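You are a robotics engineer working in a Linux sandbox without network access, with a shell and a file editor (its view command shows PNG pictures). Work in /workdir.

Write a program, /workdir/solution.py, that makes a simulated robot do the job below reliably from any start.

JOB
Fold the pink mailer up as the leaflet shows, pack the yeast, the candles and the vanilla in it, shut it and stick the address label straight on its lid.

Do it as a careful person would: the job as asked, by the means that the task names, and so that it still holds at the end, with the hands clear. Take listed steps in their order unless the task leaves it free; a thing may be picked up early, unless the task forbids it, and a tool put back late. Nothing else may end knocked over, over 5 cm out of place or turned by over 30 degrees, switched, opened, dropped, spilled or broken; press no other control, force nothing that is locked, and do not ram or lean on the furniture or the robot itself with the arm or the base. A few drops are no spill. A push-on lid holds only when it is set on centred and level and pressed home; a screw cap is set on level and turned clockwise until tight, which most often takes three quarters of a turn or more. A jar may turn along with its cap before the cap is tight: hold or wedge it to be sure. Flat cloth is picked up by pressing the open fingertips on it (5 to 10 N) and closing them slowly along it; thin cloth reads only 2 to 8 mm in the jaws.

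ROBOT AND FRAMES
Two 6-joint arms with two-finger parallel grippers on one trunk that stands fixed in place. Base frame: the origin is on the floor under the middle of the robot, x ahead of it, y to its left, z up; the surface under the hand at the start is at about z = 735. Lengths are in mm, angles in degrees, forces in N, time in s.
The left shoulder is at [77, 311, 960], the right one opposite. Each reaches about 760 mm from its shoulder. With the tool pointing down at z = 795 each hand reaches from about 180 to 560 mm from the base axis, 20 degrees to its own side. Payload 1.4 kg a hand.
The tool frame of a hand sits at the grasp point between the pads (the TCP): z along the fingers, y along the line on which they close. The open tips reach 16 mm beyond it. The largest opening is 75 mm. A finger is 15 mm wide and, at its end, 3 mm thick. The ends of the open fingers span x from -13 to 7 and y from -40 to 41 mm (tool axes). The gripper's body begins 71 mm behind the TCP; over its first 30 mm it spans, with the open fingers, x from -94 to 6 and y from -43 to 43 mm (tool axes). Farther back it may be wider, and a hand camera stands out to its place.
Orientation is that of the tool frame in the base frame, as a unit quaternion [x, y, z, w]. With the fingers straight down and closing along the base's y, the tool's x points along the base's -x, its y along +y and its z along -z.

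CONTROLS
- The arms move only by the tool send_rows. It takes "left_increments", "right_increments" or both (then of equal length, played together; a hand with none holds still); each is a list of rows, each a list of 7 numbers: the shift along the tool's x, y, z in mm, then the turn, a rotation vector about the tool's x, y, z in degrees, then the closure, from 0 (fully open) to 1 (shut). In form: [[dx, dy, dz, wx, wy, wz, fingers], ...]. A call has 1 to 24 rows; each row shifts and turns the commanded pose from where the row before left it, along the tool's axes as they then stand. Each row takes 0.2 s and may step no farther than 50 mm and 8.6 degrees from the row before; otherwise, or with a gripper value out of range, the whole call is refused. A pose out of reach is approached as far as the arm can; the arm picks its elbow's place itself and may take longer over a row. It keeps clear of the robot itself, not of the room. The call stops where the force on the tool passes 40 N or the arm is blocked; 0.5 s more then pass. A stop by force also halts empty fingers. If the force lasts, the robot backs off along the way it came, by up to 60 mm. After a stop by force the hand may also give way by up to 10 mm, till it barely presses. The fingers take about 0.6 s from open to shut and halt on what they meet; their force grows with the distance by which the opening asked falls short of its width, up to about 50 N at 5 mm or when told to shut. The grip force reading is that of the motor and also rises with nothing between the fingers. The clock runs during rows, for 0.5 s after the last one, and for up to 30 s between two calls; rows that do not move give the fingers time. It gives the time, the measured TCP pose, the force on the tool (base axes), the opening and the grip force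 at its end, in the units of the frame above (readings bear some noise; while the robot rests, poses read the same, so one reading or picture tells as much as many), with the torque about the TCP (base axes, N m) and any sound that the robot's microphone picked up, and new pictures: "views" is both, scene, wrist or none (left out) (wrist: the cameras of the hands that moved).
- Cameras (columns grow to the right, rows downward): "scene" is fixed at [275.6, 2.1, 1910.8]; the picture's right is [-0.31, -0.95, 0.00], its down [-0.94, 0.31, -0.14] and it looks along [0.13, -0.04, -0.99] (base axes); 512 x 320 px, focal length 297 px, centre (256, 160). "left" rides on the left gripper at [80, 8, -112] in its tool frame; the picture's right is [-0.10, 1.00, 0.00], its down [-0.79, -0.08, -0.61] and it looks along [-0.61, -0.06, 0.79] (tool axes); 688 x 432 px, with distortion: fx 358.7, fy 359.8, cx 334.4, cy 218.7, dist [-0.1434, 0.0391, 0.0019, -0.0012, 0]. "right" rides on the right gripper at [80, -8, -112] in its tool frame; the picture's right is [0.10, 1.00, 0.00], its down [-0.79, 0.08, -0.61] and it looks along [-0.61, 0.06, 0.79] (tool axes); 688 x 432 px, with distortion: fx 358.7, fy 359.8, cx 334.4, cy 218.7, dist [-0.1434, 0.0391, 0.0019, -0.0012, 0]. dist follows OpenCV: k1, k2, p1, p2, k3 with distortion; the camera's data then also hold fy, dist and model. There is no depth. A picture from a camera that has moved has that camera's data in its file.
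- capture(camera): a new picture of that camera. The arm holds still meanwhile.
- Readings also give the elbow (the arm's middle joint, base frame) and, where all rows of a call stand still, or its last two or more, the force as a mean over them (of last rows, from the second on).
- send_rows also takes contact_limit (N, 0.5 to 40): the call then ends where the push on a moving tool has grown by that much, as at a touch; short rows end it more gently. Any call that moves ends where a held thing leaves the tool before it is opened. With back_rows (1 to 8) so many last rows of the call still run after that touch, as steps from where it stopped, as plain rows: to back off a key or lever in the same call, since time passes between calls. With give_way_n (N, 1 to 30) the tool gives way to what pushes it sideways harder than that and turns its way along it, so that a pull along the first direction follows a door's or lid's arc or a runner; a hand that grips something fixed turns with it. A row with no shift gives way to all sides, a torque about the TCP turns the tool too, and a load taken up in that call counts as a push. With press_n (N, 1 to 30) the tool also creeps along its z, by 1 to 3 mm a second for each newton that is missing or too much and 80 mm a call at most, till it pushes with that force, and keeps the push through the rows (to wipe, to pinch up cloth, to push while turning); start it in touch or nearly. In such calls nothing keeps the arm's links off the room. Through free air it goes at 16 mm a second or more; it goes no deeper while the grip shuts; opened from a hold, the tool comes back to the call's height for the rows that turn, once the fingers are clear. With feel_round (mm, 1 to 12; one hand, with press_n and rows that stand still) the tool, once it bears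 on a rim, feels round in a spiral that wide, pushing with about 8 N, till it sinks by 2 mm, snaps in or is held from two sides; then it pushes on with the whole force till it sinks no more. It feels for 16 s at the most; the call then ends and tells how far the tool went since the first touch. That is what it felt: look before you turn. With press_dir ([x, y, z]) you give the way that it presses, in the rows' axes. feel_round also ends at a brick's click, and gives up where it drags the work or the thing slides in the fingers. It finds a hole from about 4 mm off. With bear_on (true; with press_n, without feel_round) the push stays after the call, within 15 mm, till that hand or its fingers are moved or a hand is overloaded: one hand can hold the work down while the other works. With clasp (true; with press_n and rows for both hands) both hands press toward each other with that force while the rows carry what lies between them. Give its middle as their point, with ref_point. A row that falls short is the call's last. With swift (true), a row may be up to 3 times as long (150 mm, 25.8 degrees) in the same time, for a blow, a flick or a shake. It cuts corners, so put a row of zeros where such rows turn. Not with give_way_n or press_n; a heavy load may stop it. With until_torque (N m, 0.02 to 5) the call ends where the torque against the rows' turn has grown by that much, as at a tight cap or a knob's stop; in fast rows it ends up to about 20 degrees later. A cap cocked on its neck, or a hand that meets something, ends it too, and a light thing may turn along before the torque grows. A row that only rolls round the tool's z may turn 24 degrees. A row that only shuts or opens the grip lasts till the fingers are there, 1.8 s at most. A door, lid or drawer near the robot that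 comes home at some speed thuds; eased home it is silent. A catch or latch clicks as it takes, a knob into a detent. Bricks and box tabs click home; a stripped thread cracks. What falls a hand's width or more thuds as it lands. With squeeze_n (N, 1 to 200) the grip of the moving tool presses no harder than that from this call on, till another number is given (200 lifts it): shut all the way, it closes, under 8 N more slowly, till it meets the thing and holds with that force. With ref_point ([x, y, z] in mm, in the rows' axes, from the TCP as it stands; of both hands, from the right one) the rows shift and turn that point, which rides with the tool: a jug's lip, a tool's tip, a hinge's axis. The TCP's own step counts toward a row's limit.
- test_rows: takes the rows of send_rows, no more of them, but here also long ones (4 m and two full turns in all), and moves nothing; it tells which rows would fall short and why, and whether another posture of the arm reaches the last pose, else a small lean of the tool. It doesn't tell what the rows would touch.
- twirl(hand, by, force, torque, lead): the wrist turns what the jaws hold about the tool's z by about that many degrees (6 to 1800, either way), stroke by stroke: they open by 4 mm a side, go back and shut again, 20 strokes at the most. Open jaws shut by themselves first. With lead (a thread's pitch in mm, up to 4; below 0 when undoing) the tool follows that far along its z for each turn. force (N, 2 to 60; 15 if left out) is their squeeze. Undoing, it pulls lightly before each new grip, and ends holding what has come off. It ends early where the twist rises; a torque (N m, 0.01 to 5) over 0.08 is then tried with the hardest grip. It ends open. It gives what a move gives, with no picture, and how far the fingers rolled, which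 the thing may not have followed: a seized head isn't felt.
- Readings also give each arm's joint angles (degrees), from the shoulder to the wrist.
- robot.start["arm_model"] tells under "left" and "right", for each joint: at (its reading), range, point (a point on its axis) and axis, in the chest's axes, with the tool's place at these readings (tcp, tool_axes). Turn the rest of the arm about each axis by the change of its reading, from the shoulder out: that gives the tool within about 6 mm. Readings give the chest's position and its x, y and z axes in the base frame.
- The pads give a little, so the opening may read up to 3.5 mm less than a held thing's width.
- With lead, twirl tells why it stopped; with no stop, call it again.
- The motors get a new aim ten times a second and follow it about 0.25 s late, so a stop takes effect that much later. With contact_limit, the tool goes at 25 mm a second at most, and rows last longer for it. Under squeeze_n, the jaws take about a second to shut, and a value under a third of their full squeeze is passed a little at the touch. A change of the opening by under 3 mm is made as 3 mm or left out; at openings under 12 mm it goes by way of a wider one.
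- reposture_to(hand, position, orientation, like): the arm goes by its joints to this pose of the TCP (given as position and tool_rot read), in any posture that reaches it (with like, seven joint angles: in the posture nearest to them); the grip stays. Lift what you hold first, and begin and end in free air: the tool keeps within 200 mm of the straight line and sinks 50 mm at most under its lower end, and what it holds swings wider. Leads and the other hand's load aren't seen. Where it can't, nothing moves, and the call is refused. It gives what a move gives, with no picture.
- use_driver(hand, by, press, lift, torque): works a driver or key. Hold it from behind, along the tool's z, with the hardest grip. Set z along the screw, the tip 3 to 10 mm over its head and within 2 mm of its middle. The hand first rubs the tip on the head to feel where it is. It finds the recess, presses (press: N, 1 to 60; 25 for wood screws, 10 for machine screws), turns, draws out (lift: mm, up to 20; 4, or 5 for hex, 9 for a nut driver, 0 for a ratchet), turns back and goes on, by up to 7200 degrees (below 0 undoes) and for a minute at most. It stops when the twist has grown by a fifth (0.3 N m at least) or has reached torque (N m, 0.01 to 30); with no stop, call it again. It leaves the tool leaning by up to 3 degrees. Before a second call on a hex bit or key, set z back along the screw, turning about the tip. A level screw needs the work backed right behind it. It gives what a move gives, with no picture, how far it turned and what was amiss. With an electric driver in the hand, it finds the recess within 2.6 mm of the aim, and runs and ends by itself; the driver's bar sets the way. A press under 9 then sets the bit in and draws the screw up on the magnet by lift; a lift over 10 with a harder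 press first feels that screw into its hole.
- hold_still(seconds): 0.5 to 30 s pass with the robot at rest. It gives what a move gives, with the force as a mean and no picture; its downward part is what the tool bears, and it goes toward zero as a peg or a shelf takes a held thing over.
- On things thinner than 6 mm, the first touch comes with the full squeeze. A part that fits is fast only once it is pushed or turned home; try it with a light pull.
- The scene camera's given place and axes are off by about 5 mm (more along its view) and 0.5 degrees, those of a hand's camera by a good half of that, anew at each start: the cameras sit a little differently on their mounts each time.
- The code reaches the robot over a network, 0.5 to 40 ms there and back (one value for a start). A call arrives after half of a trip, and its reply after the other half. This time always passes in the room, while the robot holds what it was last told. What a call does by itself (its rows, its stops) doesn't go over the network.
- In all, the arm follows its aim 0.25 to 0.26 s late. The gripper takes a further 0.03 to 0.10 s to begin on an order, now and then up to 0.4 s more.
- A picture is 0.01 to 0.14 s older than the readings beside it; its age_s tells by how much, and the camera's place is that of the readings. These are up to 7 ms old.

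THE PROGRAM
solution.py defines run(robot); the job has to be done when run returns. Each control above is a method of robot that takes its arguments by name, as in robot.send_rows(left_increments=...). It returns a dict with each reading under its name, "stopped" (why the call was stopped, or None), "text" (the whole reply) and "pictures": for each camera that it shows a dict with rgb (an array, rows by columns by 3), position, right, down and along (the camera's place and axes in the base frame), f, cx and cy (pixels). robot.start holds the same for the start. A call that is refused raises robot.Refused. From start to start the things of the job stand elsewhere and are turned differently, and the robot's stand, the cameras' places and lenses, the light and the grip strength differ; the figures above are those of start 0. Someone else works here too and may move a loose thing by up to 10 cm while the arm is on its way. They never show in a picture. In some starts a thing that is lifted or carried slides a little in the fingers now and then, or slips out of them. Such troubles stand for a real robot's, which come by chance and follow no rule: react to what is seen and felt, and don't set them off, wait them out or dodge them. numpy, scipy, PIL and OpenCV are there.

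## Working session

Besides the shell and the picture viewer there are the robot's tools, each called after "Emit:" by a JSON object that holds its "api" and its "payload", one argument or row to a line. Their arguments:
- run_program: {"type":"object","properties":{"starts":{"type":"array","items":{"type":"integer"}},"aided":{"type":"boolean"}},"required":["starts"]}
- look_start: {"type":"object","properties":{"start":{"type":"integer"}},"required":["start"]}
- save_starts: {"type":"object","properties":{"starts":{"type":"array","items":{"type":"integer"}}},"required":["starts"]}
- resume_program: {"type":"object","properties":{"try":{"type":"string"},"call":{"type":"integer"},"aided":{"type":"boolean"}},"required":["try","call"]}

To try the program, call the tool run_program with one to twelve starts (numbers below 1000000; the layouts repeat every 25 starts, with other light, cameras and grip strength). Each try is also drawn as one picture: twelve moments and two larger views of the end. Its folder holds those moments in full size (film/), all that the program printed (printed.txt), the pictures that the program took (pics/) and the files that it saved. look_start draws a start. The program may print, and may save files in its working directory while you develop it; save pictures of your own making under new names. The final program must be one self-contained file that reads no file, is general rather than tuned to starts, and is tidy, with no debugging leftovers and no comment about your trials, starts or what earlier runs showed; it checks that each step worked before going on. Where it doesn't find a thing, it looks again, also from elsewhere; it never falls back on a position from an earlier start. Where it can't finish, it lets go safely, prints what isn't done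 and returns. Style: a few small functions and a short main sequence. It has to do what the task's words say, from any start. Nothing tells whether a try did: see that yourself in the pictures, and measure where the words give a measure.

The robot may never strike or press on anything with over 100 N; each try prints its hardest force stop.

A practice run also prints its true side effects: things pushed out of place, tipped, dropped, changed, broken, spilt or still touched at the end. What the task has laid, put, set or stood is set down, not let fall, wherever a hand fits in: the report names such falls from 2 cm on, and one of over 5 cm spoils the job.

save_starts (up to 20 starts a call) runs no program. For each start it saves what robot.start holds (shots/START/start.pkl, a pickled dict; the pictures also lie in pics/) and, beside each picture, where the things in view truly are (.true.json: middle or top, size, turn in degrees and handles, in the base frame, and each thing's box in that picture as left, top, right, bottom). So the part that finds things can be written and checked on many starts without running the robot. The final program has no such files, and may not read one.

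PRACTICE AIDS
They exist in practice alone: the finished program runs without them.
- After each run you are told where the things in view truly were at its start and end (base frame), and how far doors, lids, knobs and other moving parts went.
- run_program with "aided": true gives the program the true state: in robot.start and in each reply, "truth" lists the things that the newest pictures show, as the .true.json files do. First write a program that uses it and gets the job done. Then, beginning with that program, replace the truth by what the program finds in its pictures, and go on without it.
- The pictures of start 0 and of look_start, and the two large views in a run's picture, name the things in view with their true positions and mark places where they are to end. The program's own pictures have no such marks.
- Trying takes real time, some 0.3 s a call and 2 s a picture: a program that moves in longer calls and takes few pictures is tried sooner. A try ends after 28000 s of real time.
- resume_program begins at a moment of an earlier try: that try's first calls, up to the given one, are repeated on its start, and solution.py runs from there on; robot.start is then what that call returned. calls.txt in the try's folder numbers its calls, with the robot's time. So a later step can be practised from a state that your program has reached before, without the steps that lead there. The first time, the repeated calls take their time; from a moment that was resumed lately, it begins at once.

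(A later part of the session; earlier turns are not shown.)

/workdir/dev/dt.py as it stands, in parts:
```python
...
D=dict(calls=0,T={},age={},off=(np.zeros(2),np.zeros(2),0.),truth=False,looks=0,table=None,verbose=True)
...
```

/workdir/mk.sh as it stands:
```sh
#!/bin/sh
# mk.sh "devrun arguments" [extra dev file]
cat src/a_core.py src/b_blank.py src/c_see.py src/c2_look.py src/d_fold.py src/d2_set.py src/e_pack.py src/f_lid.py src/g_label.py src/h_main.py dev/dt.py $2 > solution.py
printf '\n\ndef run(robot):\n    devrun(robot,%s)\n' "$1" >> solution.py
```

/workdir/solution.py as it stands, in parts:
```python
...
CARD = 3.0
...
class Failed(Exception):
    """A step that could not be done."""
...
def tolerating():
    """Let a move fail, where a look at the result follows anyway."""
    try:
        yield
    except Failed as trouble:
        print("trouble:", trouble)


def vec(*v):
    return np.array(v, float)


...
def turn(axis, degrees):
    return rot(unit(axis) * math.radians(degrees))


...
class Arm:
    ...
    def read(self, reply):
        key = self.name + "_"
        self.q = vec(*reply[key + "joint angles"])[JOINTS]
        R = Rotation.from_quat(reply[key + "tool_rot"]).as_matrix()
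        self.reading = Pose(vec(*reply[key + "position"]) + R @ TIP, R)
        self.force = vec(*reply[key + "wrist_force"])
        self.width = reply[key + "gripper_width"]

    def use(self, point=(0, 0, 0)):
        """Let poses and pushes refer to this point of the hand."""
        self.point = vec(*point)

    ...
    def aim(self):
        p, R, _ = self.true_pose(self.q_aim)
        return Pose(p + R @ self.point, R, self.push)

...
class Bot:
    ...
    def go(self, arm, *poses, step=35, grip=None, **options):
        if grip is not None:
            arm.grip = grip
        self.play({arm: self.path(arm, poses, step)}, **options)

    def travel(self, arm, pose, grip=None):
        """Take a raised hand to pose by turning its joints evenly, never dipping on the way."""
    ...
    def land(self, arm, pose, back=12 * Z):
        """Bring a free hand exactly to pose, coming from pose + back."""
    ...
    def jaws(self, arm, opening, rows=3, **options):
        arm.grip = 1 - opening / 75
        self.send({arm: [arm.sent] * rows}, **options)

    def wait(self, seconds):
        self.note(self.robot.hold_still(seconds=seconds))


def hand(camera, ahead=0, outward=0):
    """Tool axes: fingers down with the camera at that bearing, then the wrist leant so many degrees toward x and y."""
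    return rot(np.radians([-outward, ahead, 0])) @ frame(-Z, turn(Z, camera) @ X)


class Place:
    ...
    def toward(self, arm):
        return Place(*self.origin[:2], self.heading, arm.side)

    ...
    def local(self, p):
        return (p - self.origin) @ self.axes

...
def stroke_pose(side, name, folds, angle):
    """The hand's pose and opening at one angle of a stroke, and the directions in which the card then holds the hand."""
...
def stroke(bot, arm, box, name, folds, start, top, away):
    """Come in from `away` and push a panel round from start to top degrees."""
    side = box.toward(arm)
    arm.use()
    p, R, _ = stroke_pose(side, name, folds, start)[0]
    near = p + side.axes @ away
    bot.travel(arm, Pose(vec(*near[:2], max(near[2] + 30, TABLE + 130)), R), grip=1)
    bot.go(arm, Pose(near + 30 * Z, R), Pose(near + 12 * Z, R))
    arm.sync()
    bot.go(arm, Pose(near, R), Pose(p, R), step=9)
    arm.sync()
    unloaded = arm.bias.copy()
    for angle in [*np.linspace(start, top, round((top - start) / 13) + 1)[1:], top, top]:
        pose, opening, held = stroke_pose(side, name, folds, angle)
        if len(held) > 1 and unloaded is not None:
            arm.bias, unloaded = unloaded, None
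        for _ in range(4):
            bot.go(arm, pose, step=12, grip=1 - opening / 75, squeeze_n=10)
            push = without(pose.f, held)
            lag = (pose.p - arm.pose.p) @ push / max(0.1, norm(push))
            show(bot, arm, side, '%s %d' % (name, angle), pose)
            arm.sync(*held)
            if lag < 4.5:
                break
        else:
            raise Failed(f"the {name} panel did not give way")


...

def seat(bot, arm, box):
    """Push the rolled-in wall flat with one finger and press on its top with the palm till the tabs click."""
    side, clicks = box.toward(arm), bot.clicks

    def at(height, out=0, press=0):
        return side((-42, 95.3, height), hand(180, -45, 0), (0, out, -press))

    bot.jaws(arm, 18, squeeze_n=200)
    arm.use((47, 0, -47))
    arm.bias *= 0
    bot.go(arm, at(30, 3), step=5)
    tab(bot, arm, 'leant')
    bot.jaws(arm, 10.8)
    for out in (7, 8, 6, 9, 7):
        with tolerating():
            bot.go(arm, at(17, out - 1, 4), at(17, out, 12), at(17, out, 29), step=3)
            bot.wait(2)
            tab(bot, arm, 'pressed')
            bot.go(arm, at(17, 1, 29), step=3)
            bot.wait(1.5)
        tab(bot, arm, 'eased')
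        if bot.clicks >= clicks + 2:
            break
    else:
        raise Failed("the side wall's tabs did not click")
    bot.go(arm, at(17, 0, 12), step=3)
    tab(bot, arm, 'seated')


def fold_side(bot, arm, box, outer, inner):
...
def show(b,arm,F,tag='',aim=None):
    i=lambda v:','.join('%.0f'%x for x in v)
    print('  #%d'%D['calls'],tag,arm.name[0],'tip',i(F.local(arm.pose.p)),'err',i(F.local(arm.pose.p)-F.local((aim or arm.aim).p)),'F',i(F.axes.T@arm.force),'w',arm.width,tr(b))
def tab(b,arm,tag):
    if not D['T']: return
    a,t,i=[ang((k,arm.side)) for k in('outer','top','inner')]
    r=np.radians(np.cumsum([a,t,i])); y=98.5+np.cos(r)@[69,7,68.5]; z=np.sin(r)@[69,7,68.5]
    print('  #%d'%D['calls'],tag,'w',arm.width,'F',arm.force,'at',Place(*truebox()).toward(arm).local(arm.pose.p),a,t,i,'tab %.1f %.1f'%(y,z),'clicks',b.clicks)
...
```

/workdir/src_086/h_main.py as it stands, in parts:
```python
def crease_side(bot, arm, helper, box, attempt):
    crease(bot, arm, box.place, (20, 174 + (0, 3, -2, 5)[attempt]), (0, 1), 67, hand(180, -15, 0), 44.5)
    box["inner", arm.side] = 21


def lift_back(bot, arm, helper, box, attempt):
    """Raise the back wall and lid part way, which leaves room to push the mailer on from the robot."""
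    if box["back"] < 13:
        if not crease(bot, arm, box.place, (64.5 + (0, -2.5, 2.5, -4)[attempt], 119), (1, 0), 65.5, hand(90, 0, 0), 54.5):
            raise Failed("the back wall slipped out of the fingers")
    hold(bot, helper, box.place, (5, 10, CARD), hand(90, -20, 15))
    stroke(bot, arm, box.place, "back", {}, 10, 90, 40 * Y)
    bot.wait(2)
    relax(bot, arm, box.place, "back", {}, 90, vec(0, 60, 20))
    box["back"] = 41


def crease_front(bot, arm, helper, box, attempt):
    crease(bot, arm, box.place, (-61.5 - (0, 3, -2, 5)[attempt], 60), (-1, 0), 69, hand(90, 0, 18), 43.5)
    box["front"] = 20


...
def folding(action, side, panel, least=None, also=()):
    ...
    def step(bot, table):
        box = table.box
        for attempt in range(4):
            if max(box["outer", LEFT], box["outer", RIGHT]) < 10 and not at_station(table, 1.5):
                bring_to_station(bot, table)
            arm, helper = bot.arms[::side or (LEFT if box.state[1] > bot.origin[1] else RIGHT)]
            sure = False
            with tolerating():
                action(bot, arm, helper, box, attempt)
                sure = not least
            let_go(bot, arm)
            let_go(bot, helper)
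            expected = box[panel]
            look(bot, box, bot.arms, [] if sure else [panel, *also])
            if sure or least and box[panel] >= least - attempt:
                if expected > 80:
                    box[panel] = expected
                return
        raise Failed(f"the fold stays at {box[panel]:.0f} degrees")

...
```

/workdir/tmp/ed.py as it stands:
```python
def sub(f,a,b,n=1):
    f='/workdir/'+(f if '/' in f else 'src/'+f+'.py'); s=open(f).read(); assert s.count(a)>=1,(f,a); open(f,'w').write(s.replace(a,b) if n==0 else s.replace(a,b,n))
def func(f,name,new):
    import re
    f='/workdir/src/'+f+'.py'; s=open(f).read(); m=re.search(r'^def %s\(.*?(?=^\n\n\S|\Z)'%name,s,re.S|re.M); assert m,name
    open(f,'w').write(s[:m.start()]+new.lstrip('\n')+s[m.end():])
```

```bash
cd /workdir && for s in 2 3 10 12 14 24; do sed -n '/== lock the left/,/== pack/p' runs/086_start$s/log.txt | grep -E "pressed|TEXT|trouble" | cut -c1-120; done; sed -n '/#823/,/#841/p' runs/086_start0/log.txt | cut -c1-170
```

```text
  #687 TEXT stopped in row 3 (left hand): the held thing left the tool; the commanded pose is now the measured one
  #688 TEXT heard: click, click
  #689 pressed w 10.3 F [-0.8 -6.6 31.9] at [-52.   97.7  18.9] 89.6 92.2 88.2 tab 92.0 0.3 clicks 2
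  #741 TEXT stopped in row 3 (right hand): the held thing left the tool; the commanded pose is now the measured one
  #743 TEXT stopped in row 4 (right hand): the held thing left the tool; the commanded pose is now the measured one
  #744 TEXT heard: click, click
  #745 pressed w 10.3 F [-0.6  8.  30.1] at [-54.1  97.5  18.3] 89.6 92.2 88.1 tab 91.9 0.3 clicks 4
  #785 TEXT stopped in row 5 (left hand): the held thing left the tool; the commanded pose is now the measured one
  #786 TEXT heard: click, click
  #787 pressed w 10.3 F [ 2.  -8.7 28.2] at [-57.6  92.   15.7] 89.6 84.5 95.9 tab 92.0 1.2 clicks 2
  #839 TEXT stopped in row 3 (right hand): the held thing left the tool; the commanded pose is now the measured one
  #841 TEXT stopped in row 3 (right hand): the held thing left the tool; the commanded pose is now the measured one
  #843 TEXT heard: click, click
  #843 pressed w 10.3 F [ 2.1 11.  27. ] at [-54.6  95.2  15.1] 89.7 80.2 100.1 tab 92.0 1.7 clicks 4
  #720 TEXT stopped in row 3 (left hand): the held thing left the tool; the commanded pose is now the measured one
  #721 TEXT heard: click, click
  #722 pressed w 10.2 F [-1.2 -7.7 30.9] at [-53.1  99.4  18.7] 89.6 86.0 94.4 tab 92.0 1.0 clicks 2
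  #774 TEXT stopped in row 3 (right hand): the held thing left the tool; the commanded pose is now the measured one
  #776 TEXT heard: click, click
  #777 pressed w 10.8 F [-1.5  7.5 32.3] at [-51.1 101.2  19.4] 89.7 85.2 95.1 tab 91.9 1.1 clicks 4
  #709 TEXT stopped in row 2 (left hand): the held thing left the tool; the commanded pose is now the measured one
  #710 TEXT heard: click, click
  #711 pressed w 10.3 F [-0.9 -6.4 32.6] at [-50.4  99.2  20. ] 89.6 92.1 88.3 tab 92.0 0.3 clicks 2
  #763 TEXT stopped in row 5 (right hand): the held thing left the tool; the commanded pose is now the measured one
  #765 TEXT heard: click, click
  #765 pressed w 10.1 F [-0.6  8.9 29.7] at [-52.7  95.4  18.5] 89.7 80.2 100.1 tab 92.0 1.7 clicks 4
  #633 TEXT stopped in row 3 (left hand): the held thing left the tool; the commanded pose is now the measured one
  #634 TEXT heard: click, click
  #635 pressed w 10.1 F [-1.8 -6.1 30.9] at [-54.8  96.4  18.1] 89.6 92.1 88.2 tab 91.9 0.3 clicks 2
  #688 TEXT stopped in row 3 (right hand): the held thing left the tool; the commanded pose is now the measured one
  #689 TEXT heard: click, click
  #690 pressed w 10.1 F [ 0.5  7.4 28.2] at [-54.8  96.3  16.4] 89.7 81.3 99.1 tab 92.1 1.6 clicks 4
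  #605 TEXT stopped in row 3 (left hand): the held thing left the tool; the commanded pose is now the measured one
  #606 TEXT heard: click, click
  #607 pressed w 10.2 F [-0.4 -5.  33. ] at [-47.7 100.5  20.4] 89.6 92.2 88.1 tab 91.9 0.3 clicks 2
  #659 TEXT stopped in row 3 (right hand): the held thing left the tool; the commanded pose is now the measured one
  #661 TEXT stopped in row 7 (right hand): the held thing left the tool; the commanded pose is now the measured one
  #662 TEXT heard: click, click
  #663 pressed w 10.6 F [-2.2  9.2 32.3] at [-54.4  96.8  17.8] 89.6 84.8 95.5 tab 91.9 1.2 clicks 4
  #823 clamped l tip -16,91,50 err -1,-4,0 F -0,-0,17 w 9.0 M421,-39 y2 t0 B=88 F=88 Li=92 Lo=90 Lt=89 Rt=35 eLB=90 eRF=89
  #827 side 136 r tip 38,107,79 err 14,2,12 F -1,2,2 w 74.5 M421,-39 y2 t0 Li=92 Lo=90 Lt=89 Ri=88 Ro=27 Rt=39 eLB=90 eRB=82 eRF=89
  #828 side 149 r tip 50,88,85 err 26,-5,13 F 0,3,4 w 74.1 M421,-39 y2 t0 Li=92 Lo=90 Lt=89 Ri=88 Ro=29 Rt=40 eLB=90 eRB=88 eRF=89
  #829 side 162 r tip 43,71,70 err 19,-9,-4 F -1,1,2 w 74.5 M421,-39 y2 t0 B=88 Li=92 Lo=90 Lt=89 Ri=103 Ro=28 eLB=90 eRB=102 eRF=102
  #830 side 175 r tip 21,54,57 err -4,-12,-16 F 1,-0,-1 w 74.5 M421,-39 y2 t0 B=89 Li=92 Lo=90 Lt=89 Ri=106 Ro=27 eLB=90 eRB=108 eRF=101
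  #831 side 188 r tip 12,59,51 err -14,-16,-13 F 3,-0,0 w 61.6 M420,-39 y2 t0 B=89 F=88 Li=92 Lo=90 Lt=89 Ri=99 Ro=20 eLB=90 eRB=102 eRF=92
  #832 side 201 r tip 9,64,49 err -18,-13,-7 F 3,-1,-0 w 52.6 M418,-40 y1 t0 B=89 F=88 Li=92 Lo=90 Lt=89 Ri=96 Ro=22 eLB=90 eRB=102 eRF=93
  #833 side 214 r tip 8,66,47 err -20,-14,-1 F 2,0,2 w 49.5 M418,-40 y1 t0 B=89 F=88 Li=92 Lo=90 Lt=89 Ri=95 Ro=22 eLB=90 eRB=101 eRF=93
  #834 side 227 r tip 10,71,41 err -19,-11,2 F 1,0,2 w 43.3 M418,-40 y1 t0 B=89 Li=92 Lo=90 Lt=89 Ri=94 Ro=22 Rt=38 eLB=90 eRB=100 eRF=93
  #835 side 240 r tip 13,77,35 err -17,-9,3 F 0,1,2 w 38.2 M418,-40 y1 t0 B=89 Li=92 Lo=90 Lt=89 Ri=93 Ro=19 Rt=38 eLB=90 eRB=96 eRF=90
  #836 side 240 r tip 14,78,34 err -16,-8,2 F -0,-1,1 w 38.2 M418,-40 y1 t0 B=89 Li=92 Lo=90 Lt=89 Ri=93 Ro=19 Rt=38 eLB=90 eRB=97 eRF=90
  #837 side 240 r tip 15,78,33 err -15,-9,1 F -1,1,3 w 38.2 M418,-40 y1 t0 B=89 Li=92 Lo=90 Lt=89 Ri=93 Ro=18 Rt=38 eLB=90 eRB=98 eRF=91
  #840 pinched w 3.5 F [-0.8 -2.4  2.7] at [24.9 95.1 28.4] 17.5 36.2 87.3 tab 115.2 69.5 clicks 2
trouble: the side wall did not roll in over the ears
#855 look30 [419.5 -40.9   1. ] off [1.  1.4 0. ] F=91 B=88 eLF=90 eLB=90 Lo=90 Lt=88 Li=92 eRF=87 eRB=89 Ro=25 Rt=33(-10) Ri=74(+11) 
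  #861 clamped l tip -16,91,50 err -1,-4,0 F -0,-1,18 w 9.0 M418,-43 y1 t0 B=88 F=91 Li=93 Lo=90 Lt=88 Ri=74 eLB=90 eRF=87
  #865 side 108 r tip 26,122,50 err 2,-0,2 F -1,0,-0 w 74.1 M418,-43 y1 t0 Li=93 Lo=90 Lt=88 Ri=112 Ro=2 Rt=45 eLB=90 eRB=89 eRF=87
  #866 side 121 r tip 28,116,59 err 4,0,-0 F 0,1,-1 w 74.5 M418,-43 y1 t0 Li=93 Lo=90 Lt=88 Ri=105 Ro=6 Rt=43 eLB=90 eRB=89 eRF=87
  #867 side 135 r tip 27,105,65 err 3,-1,-2 F -1,2,-0 w 74.5 M418,-43 y1 t0 Li=93 Lo=90 Lt=88 Ri=104 Ro=12 Rt=43 eLB=90 eRB=89 eRF=87
  #868 side 148 r tip 28,86,76 err 4,-8,5 F -0,1,-0 w 74.5 M418,-43 y1 t0 Li=93 Lo=90 Lt=88 Ri=99 Ro=19 Rt=42 eLB=90 eRB=89 eRF=87
  #869 side 161 r tip 28,72,78 err 4,-8,4 F -0,0,-1 w 74.5 M418,-43 y1 t0 Li=93 Lo=90 Lt=88 Ri=99 Ro=22 eLB=90 eRB=89 eRF=87
  #870 side 174 r tip 26,62,73 err 1,-5,-0 F -0,1,-2 w 74.5 M418,-43 y1 t0 B=88 Li=93 Lo=90 Lt=88 Ri=83 eLB=90 eRB=102 eRF=88
  #871 side 187 r tip 11,58,51 err -14,-16,-13 F -1,2,4 w 59.3 M418,-43 y1 t0 B=88 F=91 Li=93 Lo=90 Lt=88 Ri=80 Ro=14 eLB=90 eRB=106 eRF=85
  #872 side 200 r tip 9,64,49 err -18,-12,-6 F 1,0,2 w 53.0 M418,-43 y1 t0 B=88 F=90 Li=93 Lo=90 Lt=88 Ri=78 Ro=18 eLB=90 eRB=101 eRF=81
  #873 side 213 r tip 8,66,47 err -20,-14,-1 F -1,-0,4 w 49.9 M418,-43 y1 t0 B=88 F=90 Li=93 Lo=90 Lt=88 Ri=78 Ro=18 eLB=90 eRB=101 eRF=81
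  #874 side 226 r tip 10,69,41 err -19,-13,2 F -0,-0,2 w 43.7 M418,-43 y1 t0 B=88 F=90 Li=93 Lo=90 Lt=88 Ri=78 Ro=17 eLB=90 eRB=101 eRF=81
  #875 side 240 r tip 15,75,35 err -15,-11,3 F -1,0,1 w 37.8 M418,-43 y1 t0 B=88 Li=93 Lo=90 Lt=88 Ri=78 Ro=16 Rt=35 eLB=90 eRB=100 eRF=81
  #876 side 240 r tip 16,76,34 err -14,-10,1 F -1,0,1 w 37.8 M418,-43 y1 t0 B=88 Li=93 Lo=90 Lt=88 Ri=78 Ro=16 Rt=35 eLB=90 eRB=100 eRF=81
  #877 side 240 r tip 17,76,34 err -13,-10,1 F -0,1,2 w 37.8 M418,-43 y1 t0 B=88 Li=93 Lo=90 Lt=88 Ri=78 Ro=16 Rt=35 eLB=90 eRB=101 eRF=81
  #880 pinched w 2.3 F [-1.3 -1.9  3.4] at [25.2 92.3 33.8] 15.8 34.6 77.5 tab 127.3 78.2 clicks 2
trouble: the side wall did not roll in over the ears
#895 look31 [419.3 -44.9   1.6] off [ 0.8 -0.6 -0.3] F=90 B=88 eLF=90 eLB=90 Lo=90 Lt=86(+4) Li=93(-3) eRF=81(+8) eRB=89 Ro=16 Rt=32 Ri=73 
  #901 clamped l tip -16,91,50 err -1,-4,-0 F -0,-1,15 w 9.0 M419,-47 y2 t0 B=88 F=90 Li=94 Lo=90 Lt=86 Ri=73 eLB=90 eRF=81
  #905 side 99 r tip 25,125,41 err 1,-0,3 F 0,1,-0 w 73.3 M419,-47 y2 t0 Li=94 Lo=90 Lt=86 Ri=122 Rt=47 eLB=90 eRB=91 eRF=82
  #906 side 112 r tip 26,121,49 err 2,0,-1 F -1,1,0 w 73.7 M419,-47 y2 t0 Li=94 Lo=90 Lt=86 Ri=110 Rt=44 eLB=90 eRB=89 eRF=82
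  #907 side 125 r tip 24,114,59 err -0,-0,-3 F 1,0,0 w 73.7 M419,-47 y2 t0 Li=94 Lo=90 Lt=86 Ri=105 Ro=4 Rt=44 eLB=90 eRB=89 eRF=82
  #908 side 137 r tip 26,101,69 err 2,-3,1 F 0,2,-2 w 73.7 M419,-47 y2 t0 Li=94 Lo=90 Lt=86 Ri=101 Ro=12 Rt=42 eLB=90 eRB=89 eRF=82
  #909 side 150 r tip 28,83,78 err 4,-9,6 F -0,1,-1 w 73.7 M419,-47 y2 t0 Li=94 Lo=90 Lt=86 Ri=99 Ro=17 Rt=42 eLB=90 eRB=89 eRF=82
  #910 side 163 r tip 27,71,76 err 3,-7,2 F 1,1,0 w 73.7 M419,-47 y2 t0 Li=94 Lo=90 Lt=86 Ri=93 Ro=18 eLB=90 eRB=89 eRF=82
  #911 side 176 r tip 24,61,72 err -1,-5,-1 F -1,1,-0 w 73.7 M419,-47 y2 t0 B=88 Li=94 Lo=90 Lt=86 Ri=78 eLB=90 eRB=101 eRF=82
  #912 side 188 r tip 11,56,50 err -15,-19,-13 F 1,-0,2 w 58.1 M419,-47 y2 t0 B=88 F=90 Li=94 Lo=90 Lt=86 Ri=78 Ro=15 eLB=90 eRB=110 eRF=82
  #913 side 201 r tip 8,63,49 err -19,-13,-6 F 2,0,1 w 52.3 M418,-47 y2 t0 B=88 F=89 Li=94 Lo=90 Lt=86 Ri=78 Ro=15 eLB=90 eRB=102 eRF=77
  #914 side 214 r tip 6,66,45 err -22,-15,-2 F -1,2,4 w 49.1 M418,-47 y2 t0 B=88 F=89 Li=94 Lo=90 Lt=86 Ri=78 Ro=15 eLB=90 eRB=101 eRF=76
  #915 side 227 r tip 9,69,41 err -20,-13,1 F -1,-1,2 w 43.3 M418,-47 y2 t0 B=88 F=89 Li=94 Lo=90 Lt=86 Ri=77 Ro=14 eLB=90 eRB=101 eRF=76
  #916 side 240 r tip 12,76,34 err -18,-10,2 F -2,1,2 w 37.1 M418,-47 y2 t0 B=88 F=89 Li=94 Lo=90 Lt=86 Ri=77 Ro=13 eLB=90 eRB=97 eRF=75
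  #917 side 240 r tip 14,77,34 err -16,-9,2 F -0,-1,1 w 37.1 M418,-47 y2 t0 B=88 F=89 Li=94 Lo=90 Lt=86 Ri=77 Ro=13 eLB=90 eRB=98 eRF=75
  #918 side 240 r tip 14,77,33 err -16,-9,1 F -2,1,2 w 37.1 M418,-47 y2 t0 B=88 F=89 Li=94 Lo=90 Lt=86 Ri=77 Ro=13 eLB=90 eRB=98 eRF=75
  #921 pinched w 2.3 F [-0.7 -1.9  1.1] at [19.5 92.  33.7] 12.3 34.4 77.4 tab 132.3 76.5 clicks 2
trouble: the side wall did not roll in over the ears
#936 look32 [421.5 -49.2   2.3] off [ 0.1  0.1 -0.7] F=89 B=88 eLF=90 eLB=90 Lo=90 Lt=85(+5) Li=94(-4) eRF=65(+24) eRB=89 Ro=9 Rt=34 Ri=77(+3) 
FAILED lock the right wall #936 the fold stays at 8 degrees ['step'] M421,-49 y3 t0 Li=94 Lo=90 Lt=85 Ri=77 Ro=9 Rt=34 eRF=65
```

```bash
cd /workdir
python3 - <<'E'
exec(open('tmp/ed.py').read())
func('d_fold','crease','''
def crease(bot, arm, box, hinge, out, length, R, angle, attempt):
    """Break a flat panel's crease: one finger presses by the hinge, the other grips the free edge, and the hand rolls.

    Each attempt takes a slightly different place and dip of the hand. Gives whether the panel stayed in the fingers.
    """
    side, out = box.toward(arm), vec(*out, 0)
    axis, press = np.cross(out, Z), -23 * Z
    inner = -arm.side * np.sign(R[:, 1] @ out) * Y
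    opening = min(75, length + 6)
    shift, dip = ((0, 2.5), (2, 1.5), (-2.5, 2), (2, 3.7), (0, 0.5), (5, 2.5), (-4, 3), (0, 2))[attempt]
    pivot, level = vec(*hinge, CARD) + out * (length - opening + shift), turn(axis, -dip) @ R
    arm.use(inner * (opening / 2 + 3))
    bot.travel(arm, side(pivot + 100 * Z, level), grip=1 - opening / 75)
    bot.land(arm, side(pivot + 8 * Z, level))
    bot.go(arm, side(pivot, level), side(pivot, level, press), step=4)
    bot.jaws(arm, length - 9, rows=5, squeeze_n=10)
    show(bot, arm, side, 'pinched')
    arm.use(inner * (arm.width / 2 + 4.5))
    pivot[:2] = side.local(arm.aim.p)[:2]
    bot.go(arm, side(pivot, turn(axis, 2) @ R, press), step=0.6)
    show(bot, arm, side, 'begun')
    bot.go(arm, side(pivot, turn(axis, angle) @ R, press), step=4, squeeze_n=20)
    bot.wait(2)
    show(bot, arm, side, 'rolled')
    held = arm.width > length - 8
    rolled = turn(axis, 0.7 * (angle - 14)) @ R
    bot.go(arm, side(pivot, rolled, press), side(pivot + 3 * Z, rolled), step=5)
    bot.go(arm, side(pivot + 3 * Z - 25 * rolled[:, 2], rolled), step=8, grip=1 - min(75, length + 5) / 75, squeeze_n=200)
    bot.go(arm, side(pivot + vec(10, 70, 110), R))
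    arm.use()
    arm.busy = False
    return held
''')
func('d_fold','seat','''
def seat(bot, arm, box):
    """Push the rolled-in wall flat with one finger, without pinching it, and press on its top with the palm till the tabs click."""
    side, clicks = box.toward(arm), bot.clicks

    def at(height, out=0, press=0):
        return side((-42, 95.3, height), hand(180, -45, 0), (0, out, -press))

    arm.use((47, 0, -47))
    arm.bias *= 0
    for out in (7, 7, 8, 6, 9, 7, 8):
        with tolerating():
            bot.jaws(arm, 18, squeeze_n=200)
            bot.go(arm, at(30, 3), step=5)
            tab(bot, arm, 'leant')
            bot.jaws(arm, 10.8)
            if not 9.6 < arm.width < 12:
                continue
            bot.go(arm, at(17, out - 1, 4), at(17, out, 12), at(17, out, 29), step=3)
            bot.wait(2)
            tab(bot, arm, 'pressed')
            bot.go(arm, at(17, 1, 29), step=3)
            bot.wait(1.5)
            bot.go(arm, at(17, 0, 12), step=3)
        tab(bot, arm, 'eased')
        if bot.clicks >= clicks + 2:
            return
    raise Failed("the side wall's tabs did not click")
''')
sub('d_fold','''    p, R, _ = stroke_pose(side, name, folds, start)[0]
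''','''    (p, R, _), opening, _ = stroke_pose(side, name, folds, start)
''')
sub('d_fold','TABLE + 130)), R), grip=1)','TABLE + 130)), R), grip=1 - opening / 75)')
sub('h_main','(20, 174 + (0, 3, -2, 5)[attempt]), (0, 1), 67, hand(180, -15, 0), 44.5)','(9, 174), (0, 1), 67, hand(180, -15, 0), 42, attempt)')
sub('h_main','(64.5 + (0, -2.5, 2.5, -4)[attempt], 119), (1, 0), 65.5, hand(90, 0, 0), 54.5)','(65, 117), (1, 0), 65.5, hand(90, 0, 0), 52, attempt)')
sub('h_main','(-61.5 - (0, 3, -2, 5)[attempt], 60), (-1, 0), 69, hand(90, 0, 18), 43.5)','(-61.5, 60), (-1, 0), 69, hand(90, 0, 18), 41, attempt)')
E
grep -n "crease(" src_079/h_main.py runs/080_start6/solution.py; cat src/e_pack.py src/f_lid.py src/g_label.py
```

```text
src_079/h_main.py:4:    crease(bot, arm, box.place, (0, 174 + (0, 3, -2, 5)[attempt]), (0, 1), 67, hand(180, -15, 0), 42, 20)
src_079/h_main.py:12:        if not crease(bot, arm, box.place, hinge, (1, 0), 65.5, hand(90, 0, 0), 52, 20) and not attempt:
src_079/h_main.py:22:    crease(bot, arm, box.place, (-61.5 - (0, 3, -2, 5)[attempt], 60), (-1, 0), 69, hand(90, 0, 18), 41, 20)
runs/080_start6/solution.py:816:def crease(bot, arm, box, hinge, out, length, R, angle, squeeze):
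runs/080_start6/solution.py:1495:    crease(bot, arm, box.place, (0, 174 + (0, 3, -2, 5)[attempt]), (0, 1), 67, hand(180, -15, 0), 42, 20)
runs/080_start6/solution.py:1503:        if not crease(bot, arm, box.place, hinge, (1, 0), 65.5, hand(90, 0, 0), 52, 20) and not attempt:
runs/080_start6/solution.py:1513:    crease(bot, arm, box.place, (-61.5 - (0, 3, -2, 5)[attempt], 60), (-1, 0), 69, hand(90, 0, 18), 41, 20)
runs/080_start6/solution.py:1738:def crease(*a):
runs/080_start6/solution.py:1739:    h=_crease(*a); print('  held',h); return h


LEANS = (35, 20, 5, -10)  # of the hand on a carton; only with the first does it clear the upright lid


def grasp(place, lean):
    """The hand's pose on a carton that lies at place."""
    return place((-5 * lean / 35, 0, 7), hand(180, -lean, 0))


def can_come_at(arm, place, lean):
    p, R, _ = grasp(place, lean)
    return all(arm.reaches(Pose(p + offset, R)) for offset in (0 * Z, 50 * Z, -85 * R[:, 2]))


def way_to_take(arm, carton):
    """The greatest lean with which the hand can come at the carton; its heading is turned to suit."""
    for lean in LEANS:
        for heading in wrap(carton.state[2], 180) + vec(0, 180):
            if can_come_at(arm, Place(*carton.state[:2], heading), lean):
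                carton.state[2] = heading
                return lean


def take(bot, arm, carton, lean):
    """Look at a carton from close by, grip it gently across its width and lift it; gives whether that worked."""
    before = carton.state
    postures = [grasp(carton.place, other).R for other in sorted(LEANS, key=lambda other: abs(other - lean))]
    views = (see_from(bot, arm, carton.place.world(10 * Z), R, (260, 235)) for R in postures + [hand(180, -29, 0), DOWN])
    view = next(filter(None, views), None)
    if not spot(view, carton, before[:2], 30, before[2] + np.arange(-20, 21, 10)):
        return False
    cart(bot, carton, 'seen')
    pose = grasp(carton.place, lean)
    arm.grip = 1 - (carton.width + 18) / 75
    bot.land(arm, pose, 32 * Z)
    bot.jaws(arm, 0, rows=6, squeeze_n=8)
    bot.go(arm, Pose(pose.p + 12 * Z, pose.R), step=6)
    cart(bot, carton, 'lifted')
    if holds(arm, carton):
        bot.go(arm, Pose(pose.p + 36 * Z, pose.R), step=12)
    return holds(arm, carton)


def holds(arm, carton):
    return abs(arm.width + 1 - carton.width) < 5


def put(bot, arm, carton, pose, back):
    """Set the carton down, coming from pose + back, and leave the same way; gives whether it was still in the hand."""
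    for away in (back, 10 * unit(back)):
        bot.go(arm, Pose(pose.p + away, pose.R), step=20)
        arm.sync()
    bot.go(arm, pose, step=4)
    held = holds(arm, carton)
    bot.jaws(arm, carton.width + 6, squeeze_n=200)
    bot.go(arm, Pose(pose.p + 20 * unit(back), pose.R), step=8)
    bot.go(arm, Pose(pose.p + back, pose.R))
    cart(bot, carton, 'put')
    return held


def relook(bot, table, carton):
    """Leave a carton that was missed or lost, and find it anew."""
    bot.jaws(bot.left, carton.width + 12, squeeze_n=200)
    rise(bot, bot.left, 130)
    find(bot, table, carton)


def draw_nearer(bot, table, carton):
    """Slide a carton that is too far off to be gripped toward the left hand's side, by a fingertip on its top."""
    toward = vec(*unit(vec(400, 280) - carton.state[:2]), 0)
    paths = [carton.state + np.outer((0, 25, 50, 75), turn(Z, off) @ toward) for off in (0, 25, -25, 50, -50)]
    path = max(paths, key=lambda path: min(20, *(table.gap(carton, state) for state in path[1:])))
    drag(bot, table, carton, {bot.left: carton.top * Z}, path, 5)
    find(bot, table, carton)


def free_spot(arm, table, carton, lean):
    """Where beside the folding place a hand with this lean can put a carton, to take it next with as much lean as may be."""
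    spots = corners(table.edge + np.arange(65, 430, 10), table.station[1] + vec(325, 350, 375, 400), (0,))
    spots = [state for state in sorted(spots, key=lambda state: state[0] + 3 * state[1]) if table.gap(carton, state) > 24]
    for next_lean in LEANS[:max(1, LEANS.index(lean))]:
        for state in spots:
            if can_come_at(arm, Place(*state - 15 * X), next_lean) and can_come_at(arm, Place(*state), lean):
                return state
    raise Failed(f"there is no room to move the {carton.colour} carton aside")


def set_aside(bot, table, carton):
    """See to it that a carton lies beside the folding place, in a way that lets the fully leaning hand take it."""
    arm = bot.left
    for _ in range(8):
        lean = way_to_take(arm, carton)
        clear = min(carton.footprint(carton.state)[:, 1].min() - 290, carton.place.world(-190 * X)[1] - 215) > table.station[1]
        if lean == LEANS[0] and clear:
            return
        if lean is None:
            draw_nearer(bot, table, carton)
            continue
        goal = free_spot(arm, table, carton, lean)
        print('move', carton.colour, carton.state, lean, goal)
        pose = grasp(Place(*goal), lean)
        with tolerating():
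            if take(bot, arm, carton, lean):
                bot.travel(arm, Pose(pose.p + 36 * Z, pose.R))
                if holds(arm, carton) and put(bot, arm, carton, pose, 36 * Z):
                    carton.state = goal
                    rise(bot, arm, 100)
                    continue
        relook(bot, table, carton)
    raise Failed(f"the {carton.colour} carton could not be moved aside")


def clear_station(bot, table):
    for carton in sorted(table.cartons.values(), key=lambda carton: -carton.state[1]):
        set_aside(bot, table, carton)
    withdraw(bot, bot.left)


def bring_in(bot, arm, box, carton, y, tilt):
    """Set the held carton down in the box at y, the hand leaning away from the side wall by tilt; gives whether it got there."""
    lean, edge = turn(X, tilt), np.sign(tilt) * carton.width / 2 * Y
    pose = box(vec(3, y, CARD) - edge + lean @ (edge + 7 * Z), lean @ hand(180, -35, 0))
    back = 100 * box.axes @ lean @ Z
    low, high = (box((3, 215, z), hand(180, -35, 0)) for z in (45, 110))
    with tolerating():
        bot.travel(arm, low)
        if not holds(arm, carton):
            return False
        bot.go(arm, high, Pose(pose.p + back, pose.R), step=25)
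        arrived = holds(arm, carton) and put(bot, arm, carton, pose, back)
        bot.go(arm, high)
        return arrived
    if holds(arm, carton):
        rise(bot, arm, 110)
        bot.go(arm, high, low, step=25)
        home = grasp(carton.place, 35)
        bot.travel(arm, Pose(home.p + 36 * Z, home.R))
        put(bot, arm, carton, home, 36 * Z)
    return False


def stow(bot, table, carton, y, tilt):
    arm, box = bot.left, table.box
    for _ in range(5):
        if way_to_take(arm, carton) != LEANS[0]:
            set_aside(bot, table, carton)
        with tolerating():
            if take(bot, arm, carton, 35) and bring_in(bot, arm, box.place, carton, y, tilt):
                return
        relook(bot, table, carton)
        look(bot, box)
        if (abs(box.place.local(carton.place.origin))[:2] < (55, 88)).all():
            return
    raise Failed(f"the {carton.colour} carton could not be put into the box")


def pack(bot, table):
    for name, y, tilt in (("yeast", 50, 23), ("candles", -54, -23), ("vanilla", -4, 0)):
        stow(bot, table, table.cartons[name], y, tilt)
    rise(bot, bot.left)
    look(bot, table.box, bot.arms)


UPRIGHT = {"back": 90}


def bend_flap(bot, arm, box):
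    """Grip the tuck flap by its corner and turn it forward while the lid leans back."""
    side = box.toward(arm)

    def at(flap, lid, out=0, pull=0):
        R, t = lift({**UPRIGHT, "lid": lid, "flap": flap}, "flap")
        along = turn(Z, 245) @ X
        return side(R @ (vec(286, 58, CARD / 2) - out * along) + t, R @ frame(along, -X), pull * turn(Y, -lid) @ X)

    arm.use()
    bot.travel(arm, at(0, 0, 70), grip=0.2)
    bot.land(arm, at(0, 0), at(0, 0, 25).p - at(0, 0).p)
    bot.jaws(arm, 0, rows=6, squeeze_n=25)
    show(bot, arm, side, 'gripped')
    for flap in (30, 60, 90, 110, 122):
        bot.follow(arm, at(flap, -0.36 * flap, pull=3))
        show(bot, arm, side, 'flap %d' % flap)
    bot.wait(3)
    arm.bias *= 0
    bot.go(arm, at(96, -24), step=8)
    bot.jaws(arm, 30, squeeze_n=200)
    bot.go(arm, at(96, -24, 60), step=15)
    show(bot, arm, side, 'flap left')
    bot.go(arm, Pose(arm.aim.p + 90 * side.axes[:, 1], arm.aim.R))
    rise(bot, arm)


def fold_wing(bot, arm, box):
    """Push a wing round with one finger, then squeeze it toward the lid."""
    side = box.toward(arm)
    folds = {**UPRIGHT, "lid": -9}
    lid, t = lift(folds, "lid")

    def at(angle, opening, push=0, out=0):
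        R, t = lift({**folds, ("wing", 1): angle}, ("wing", 1))
        tool = hand(258, np.interp(angle, (0, 110), (-8, 5)), 44)
        across = tool[:, 1] * np.sign(tool[0, 1])
        return side(R @ vec(178, 130 + out, -3) + t + across * opening / 2, tool, push * R[:, 2])

    arm.use()
    bot.travel(arm, at(-22, 62, out=60), grip=1 - 62 / 75)
    arm.sync()
    for angle, push in ((-22, 0), (0, 1), (25, 3), (50, 3), (75, 3), (95, 3), (115, 3), (135, 3)):
        bot.follow(arm, at(angle, 62, push))
        show(bot, arm, side, 'wing %d' % angle, at(angle, 62, push))
    shut = side(lid @ vec(178, 40, 8) + t, hand(261, 6, 44))
    arm.bias *= 0.5
    bot.go(arm, shut, step=5, grip=1 - 15 / 75, squeeze_n=25)
    bot.wait(3)
    show(bot, arm, side, 'pinched')
    arm.bias *= 0
    bot.go(arm, at(110, 62), step=8, grip=1 - 62 / 75, squeeze_n=200)
    bot.go(arm, Pose(arm.aim.p + side.axes @ vec(0, 90, 20), arm.aim.R), step=15)
    show(bot, arm, side, 'wing left')
    rise(bot, arm)


def shut_lid(bot, arm, box, start):
    """Straddle the lid's front edge, so that one finger tucks the flap in while the other brings the lid down."""
    side = box.toward(arm)

    def move(lid, tip, finger, opening, push):
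        tool = turn(Y, np.interp(lid, (-15, 5, 25, 64, 72, 90), (14, 20, 0, -28, -12, -8))) @ hand(90, 0, np.interp(lid, (5, 45, 64), (65, 45, 36)))
        across = tool[:, 1] * np.sign(tool[0, 1])
        if opening is None:
            R, t = lift({**UPRIGHT, "lid": lid}, "lid")
            opening = (t - tip) @ R[:, 2] / (across @ R[:, 2])
        return side(tip - finger * across * opening / 2, tool, push), 1 - opening / 75

    def on_flap(lid, flap, opening=None):
        R, t = lift({**UPRIGHT, "lid": lid, "flap": flap}, "flap")
        push = (flap - 60) / 18 * R[:, 2] if opening else vec(np.interp(lid, (10, 45), (-1, 0)), 0, np.interp(lid, (20, 64), (-3, -2.5)))
        return move(lid, R @ vec(289, 25, 0) + t, -1, opening, push)

    def on_lid(lid, opening, push):
        R, t = lift({**UPRIGHT, "lid": lid}, "lid")
        return move(lid, R @ vec(208, 25, 0) + t, 1, opening, push * R[:, 2])

    def follow(*steps):
        for pose, grip in steps:
            bot.go(arm, pose, step=6, grip=grip, squeeze_n=15)
            show(bot, arm, side, 'w %.0f' % (75 - 75 * grip), pose)
            if not -11 < (pose.p - arm.pose.p) @ pose.f / max(0.1, norm(pose.f)) < 14:
                raise Failed("the lid did not follow the fingers")
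            arm.sync(side.axes[:, 1])

    if start < 62:
        caging = ((0, 60, 70), (10, 76, 60), (17, 90, 53), (21, 102, 44))
        steps = [on_flap(min(start + give, max(start, 45)), flap, opening) for give, flap, opening in caging]
        steps += [on_flap(lid, np.interp(lid, (22, 55), (108, 117))) for lid in (22, 34, 45, 55, 64) if lid > min(start + 24, 50)]
        steps += [on_lid(70, 62, 3), on_lid(78, 75, 4), on_lid(86, 75, 5)]
    else:  # the flap is in already
        steps = [on_lid(start - 3, 75, 0), on_lid((start + 86) / 2, 75, 4), on_lid(86, 75, 5)]
    arm.use((4, 0, 0))
    (p, R, _), grip = steps[0]
    bot.travel(arm, Pose(p + side.axes @ vec(0, 80, max(30, TABLE + 190 - p[2])), R), grip)
    bot.go(arm, Pose(p + 25 * Z, R))
    arm.sync()
    follow(*steps)
    for push in (8, 16):
        bot.go(arm, on_lid(92, 75, push)[0], step=4)
        show(bot, arm, side, 'push %d' % push)
    bot.wait(5)
    rise(bot, arm)
    show(bot, arm, side, 'left')


DABBING = hand(170, -5, 35)


def pinch_axes(arm, label):
    """The hand's axes at the label: fingers along it, or as little askew as the arm needs."""
    choices = [turn(Z, skew) @ hand(90, -45, 0) for skew in (0, 8, 16, 24, -8, -16)]
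    return max(choices, key=lambda R: min(14, *(arm.room(label((-55, 0, z), R)) for z in (75, 130))))


def peeled(place, R, length, height):
    """The hand's pose when that much of the label hangs free between the fingertips and a surface."""
    return place((-28 + 0.29 * length, 0, height + 0.71 * length), R)


def take_label(bot, arm, label, R):
    """Pinch the label's free end and peel it off the feeder."""
    arm.use()
    bot.travel(arm, label((-55, 0, 130), R), grip=1 - 30 / 75)
    bot.go(arm, label((-55, 0, 75), R))
    arm.sync()
    bot.follow(arm, *[peeled(label, R, 0, 75)] * 2)
    lab(bot, arm, label, 'at')
    bot.jaws(arm, 0, rows=6, squeeze_n=30)
    lab(bot, arm, label, 'shut')
    bot.go(arm, peeled(label, R, 50, 75), step=5)
    lab(bot, arm, label, 'peel')
    bot.go(arm, peeled(label, R, 110, 75), step=5)
    lab(bot, arm, label, 'peeled')


def stick_label(bot, arm, helper, spot, R):
    """Lay the label on the lid from its far end, have the helper pin it there, and draw the fingers off it."""
    bot.travel(arm, peeled(spot, R, 105, 72))
    arm.sync()
    lab(bot, arm, spot, 'over')
    bot.follow(arm, peeled(spot, R, 82, 72))
    bot.go(arm, peeled(spot, R, 18, 72), step=5)
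    lab(bot, arm, spot, 'laid')
    helper.use()
    bot.travel(helper, spot((28, 0, 150), DABBING), grip=1)
    bot.land(helper, spot((28, 0, 90), DABBING))
    bot.go(helper, spot((28, 0, 72), DABBING), spot((28, 0, 72), DABBING, -8 * Z), step=5)
    lab(bot, helper, spot, 'pinned')
    bot.jaws(arm, 20, squeeze_n=200)
    p, R, _ = arm.aim
    bot.go(arm, Pose(p + spot.axes @ vec(-50, 0, 15), R), step=5)
    rise(bot, arm)
    lab(bot, arm, spot, 'off')


def dab(bot, arm, spot):
    """Press the label down along its length with closed fingers."""
    R = DABBING
    arm.bias *= 0
    for x in (36, 18, 7, -4, -15, -26, -37):
        top = vec(x, 0, 72)
        bot.go(arm, Pose(arm.pose.p + 8 * Z, arm.aim.R), spot(top + 8 * Z, R), spot(top, R), spot(top, R, -9 * Z), step=5)
    rise(bot, arm)
    lab(bot, arm, spot, 'dabbed')
```

```bash
cd /workdir && python3 - <<'E'
exec(open('tmp/ed.py').read())
sub('h_main','(65, 117)','(65.5, 116)')
sub('h_main','for attempt in range(4):\n            if max','for attempt in range(6):\n            if max')
sub('h_main','least - attempt:','least - 0.6 * attempt:')
sub('d_fold','((0, 2.5), (2, 1.5), (-2.5, 2), (2, 3.7), (0, 0.5), (5, 2.5), (-4, 3), (0, 2))','((0, 2.5), (2, 1.5), (-3, 2.2), (2, 3.7), (-1, 0.7), (5, 2.5))')
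E
cat > tmp/x1.py <<'E'
_seat=seat
def seat(*a):
    if not D.get('once'): D['once']=1; raise Failed('test')
    _seat(*a)
E
sh mk.sh "truth=False,resume='086_start0',stop='pack the cartons'" tmp/x1.py
```

```text
(no output)
```

Emit:
{"api": "resume_program", "payload": {
  "try": "086_start0",
  "call": 757,
  "aided": true
}}

```text
start 0: the program ran to its end; ended at 1247 s after 17 calls; force stops 0; side effects: none; picture: runs/087_start0/film.png
truly, at the start (base frame, mm): pink mailer middle [450.0, -136.0, 736.0], turned -52.0 degrees; yeast middle [465.0, 204.0, 745.0], turned 171.0 degrees; pink mailer inside top [454.0, -133.0, 738.0], turned -52.0 degrees; candles middle [534.0, 195.0, 744.0], turned -178.0 degrees; vanilla middle [336.0, 235.0, 744.0], turned 178.0 degrees; address label middle [385.0, -446.0, 810.0], turned -125.0 degrees; pink mailer left front ear middle [300.0, -97.0, 736.0], turned to -0.0 degrees (shut 90.0, open 0.0); pink mailer front wall middle [375.0, -195.0, 736.0], turned to 0.0 degrees (shut 90.0, open 0.0); pink mailer left outer wall middle [369.0, -31.0, 736.0], turned to 0.0 degrees (shut 90.0, open 0.0); pink mailer left wall top middle [345.0, -1.0, 736.0], turned to 0.0 degrees (shut 90.0, open 0.0); pink mailer right front ear middle [451.0, -291.0, 736.0], turned to -0.0 degrees (shut 90.0, open 0.0); pink mailer left inner wall middle [322.0, 28.0, 736.0], turned to 0.0 degrees (shut 90.0, open 0.0); pink mailer right outer wall middle [532.0, -241.0, 736.0], turned to 0.0 degrees (shut 90.0, open 0.0); pink mailer left back ear middle [450.0, 19.0, 736.0], turned to 0.0 degrees (shut 90.0, open 0.0); pink mailer back wall middle [526.0, -77.0, 736.0], turned to -0.0 degrees (shut 90.0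, open 0.0); pink mailer right wall top middle [555.0, -270.0, 736.0], turned to 0.0 degrees (shut 90.0, open 0.0)
truly, at the end (base frame, mm): pink mailer middle [484.0, -95.0, 798.0], turned -37.0 degrees; yeast middle [529.0, 311.0, 745.0], turned -89.0 degrees; pink mailer inside top [485.0, -94.0, 794.0], turned -37.0 degrees; candles middle [634.0, 287.0, 744.0], turned -88.0 degrees; vanilla middle [428.0, 312.0, 744.0], turned -89.0 degrees; address label middle [385.0, -446.0, 810.0], turned -125.0 degrees; label feeder middle [418.0, -470.0, 772.0], turned -125.0 degrees
truly, parts that move: pink mailer left front ear turns from 90 (shut) to 0 (open) degrees: -0 at the start, -27.9 to 154.8 on the way, 89.5 at the end; pink mailer front wall turns from 90 (shut) to 0 (open) degrees: 0 at the start, 0 to 147 on the way, 88.1 at the end; pink mailer left outer wall turns from 90 (shut) to 0 (open) degrees: 0 at the start, 0 to 90.5 on the way, 89.6 at the end; pink mailer left wall top turns from 90 (shut) to 0 (open) degrees: 0 at the start, -0.5 to 91.5 on the way, 90.5 at the end; pink mailer right front ear turns from 90 (shut) to 0 (open) degrees: -0 at the start, -27.9 to 154.8 on the way, 89.2 at the end; pink mailer left inner wall turns from 90 (shut) to 0 (open) degrees: 0 at the start, 0 to 138.2 on the way, 88.9 at the end; pink mailer right outer wall turns from 90 (shut) to 0 (open) degrees: 0 at the start, -2.4 to 0.3 on the way, 0.3 at the end; pink mailer left back ear turns from 90 (shut) to 0 (open) degrees: 0 at the start, -1.6 to 154.5 on the way, 89.6 at the end
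FAILED lock the right wall the mailer is not to be seen as it should be
```

```bash
cd /workdir && cut -c1-250 runs/087_start0/log.txt; tail -22 runs/087_start0/calls.txt | cut -c1-200; sed -n '755,764p' runs/086_start0/calls.txt | cut -c1-200
```

```text
resume lock the right wall 1212.1 1216.5
== lock the right wall  resume call 757  t=1216
  #757 TEXT left hand out of reach, row 13 (row 13: joint 4 at its end (1 is at the shoulder); short by 14.0 mm and 4.0 degrees)
trouble: the left hand came down on something
#773 look29 [414.  -38.    0.2] off [-58.5  52.4 -52.8] F=88 B=90 eLF=90 eLB=90 Lo=90 Lt=90 Li=89 eRF=89 eRB=89 Ri=20(+3) the mailer is not to be seen as it should be
FAILED lock the right wall #773 the mailer is not to be seen as it should be ['step', 'look', 'look', 'look'] M472,-90 y53 t90
753 1211.1 s send_rows
754 1212.1 s hold_still
755 1212.1 s capture
756 1212.2 s capture
757 1216.5 s send_rows
758 1219.8 s send_rows
759 1223.4 s send_rows
760 1224.9 s send_rows
761 1226.0 s send_rows
762 1227.4 s send_rows
763 1228.9 s send_rows
764 1229.8 s send_rows
765 1234.1 s send_rows
766 1235.1 s hold_still
767 1235.2 s capture
768 1236.0 s send_rows
769 1237.0 s hold_still
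770 1237.0 s capture
771 1237.0 s capture
772 1243.1 s send_rows
773 1246.9 s send_rows
774 1246.9 s capture
755 1212.1 s capture
756 1212.2 s capture
757 1216.5 s send_rows
758 1218.0 s send_rows
759 1219.5 s send_rows
760 1221.0 s send_rows
761 1223.6 s send_rows
762 1225.5 s send_rows
763 1229.2 s send_rows
764 1230.5 s send_rows
```

Emit:
{"api": "resume_program", "payload": {
  "try": "086_start0",
  "call": 756,
  "aided": true
}}

```text
start 0: the program ran to its end; ended at 1364 s after 96 calls; force stops 0; side effects: none; picture: runs/088_start0/film.png
truly, at the start (base frame, mm): pink mailer middle [450.0, -136.0, 736.0], turned -52.0 degrees; yeast middle [465.0, 204.0, 745.0], turned 171.0 degrees; pink mailer inside top [454.0, -133.0, 738.0], turned -52.0 degrees; candles middle [534.0, 195.0, 744.0], turned -178.0 degrees; vanilla middle [336.0, 235.0, 744.0], turned 178.0 degrees; address label middle [385.0, -446.0, 810.0], turned -125.0 degrees; pink mailer left front ear middle [300.0, -97.0, 736.0], turned to -0.0 degrees (shut 90.0, open 0.0); pink mailer front wall middle [375.0, -195.0, 736.0], turned to 0.0 degrees (shut 90.0, open 0.0); pink mailer left outer wall middle [369.0, -31.0, 736.0], turned to 0.0 degrees (shut 90.0, open 0.0); pink mailer left wall top middle [345.0, -1.0, 736.0], turned to 0.0 degrees (shut 90.0, open 0.0); pink mailer right front ear middle [451.0, -291.0, 736.0], turned to -0.0 degrees (shut 90.0, open 0.0); pink mailer left inner wall middle [322.0, 28.0, 736.0], turned to 0.0 degrees (shut 90.0, open 0.0); pink mailer right outer wall middle [532.0, -241.0, 736.0], turned to 0.0 degrees (shut 90.0, open 0.0); pink mailer left back ear middle [450.0, 19.0, 736.0], turned to 0.0 degrees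 (shut 90.0, open 0.0); pink mailer back wall middle [526.0, -77.0, 736.0], turned to -0.0 degrees (shut 90.0, open 0.0); pink mailer right wall top middle [555.0, -270.0, 736.0], turned to 0.0 degrees (shut 90.0, open 0.0)
truly, at the end (base frame, mm): pink mailer middle [424.0, -49.0, 736.0], turned -89.0 degrees; yeast middle [529.0, 311.0, 745.0], turned -89.0 degrees; pink mailer inside top [428.0, -49.0, 738.0], turned -89.0 degrees; candles middle [634.0, 287.0, 744.0], turned -88.0 degrees; vanilla middle [428.0, 312.0, 744.0], turned -89.0 degrees; address label middle [385.0, -446.0, 810.0], turned -125.0 degrees; pink mailer right lid wing middle [489.0, -160.0, 866.0], turned to 0.2 degrees (shut 90.0, open 0.0); pink mailer left lid wing middle [484.0, 65.0, 866.0], turned to -0.0 degrees (shut 90.0, open 0.0); pink mailer right wall top middle [426.0, -144.0, 805.0], turned to 91.1 degrees (shut 90.0, open 0.0); pink mailer left wall top middle [421.0, 46.0, 806.0], turned to 88.1 degrees (shut 90.0, open 0.0); label feeder middle [418.0, -470.0, 772.0], turned -125.0 degrees; pink mailer left outer wall middle [421.0, 50.0, 771.0], turned to 89.6 degrees (shut 90.0, open 0.0); pink mailer right outer wall middle [426.0, -147.0, 771.0], turned to 89.6 degrees (shut 90.0, open 0.0); pink mailer left inner wall middle [422.0, 42.0, 772.0], turned to 91.3 degrees (shut 90.0, open 0.0); pink mailer right inner wall middle [425.0, -140.0, 771.0], turned to 88.3 degrees (shut 90.0, open 0.0); pink mailer right back ear middle [460.0, -143.0, 770.0], turned to 89.5 degrees (shut 90.0, open 0.0)
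truly, parts that move: pink mailer left front ear turns from 90 (shut) to 0 (open) degrees: -0 at the start, -27.9 to 154.8 on the way, 89.5 at the end; pink mailer front wall turns from 90 (shut) to 0 (open) degrees: 0 at the start, 0 to 147 on the way, 89.3 at the end; pink mailer left outer wall turns from 90 (shut) to 0 (open) degrees: 0 at the start, 0 to 90.5 on the way, 89.6 at the end; pink mailer left wall top turns from 90 (shut) to 0 (open) degrees: 0 at the start, -0.5 to 91.5 on the way, 88.1 at the end; pink mailer right front ear turns from 90 (shut) to 0 (open) degrees: -0 at the start, -27.9 to 154.8 on the way, 89.5 at the end; pink mailer left inner wall turns from 90 (shut) to 0 (open) degrees: 0 at the start, 0 to 138.2 on the way, 91.3 at the end; pink mailer right outer wall turns from 90 (shut) to 0 (open) degrees: 0 at the start, -2.4 to 90.5 on the way, 89.6 at the end; pink mailer left back ear turns from 90 (shut) to 0 (open) degrees: 0 at the start, -1.6 to 154.5 on the way, 89.5 at the end
```

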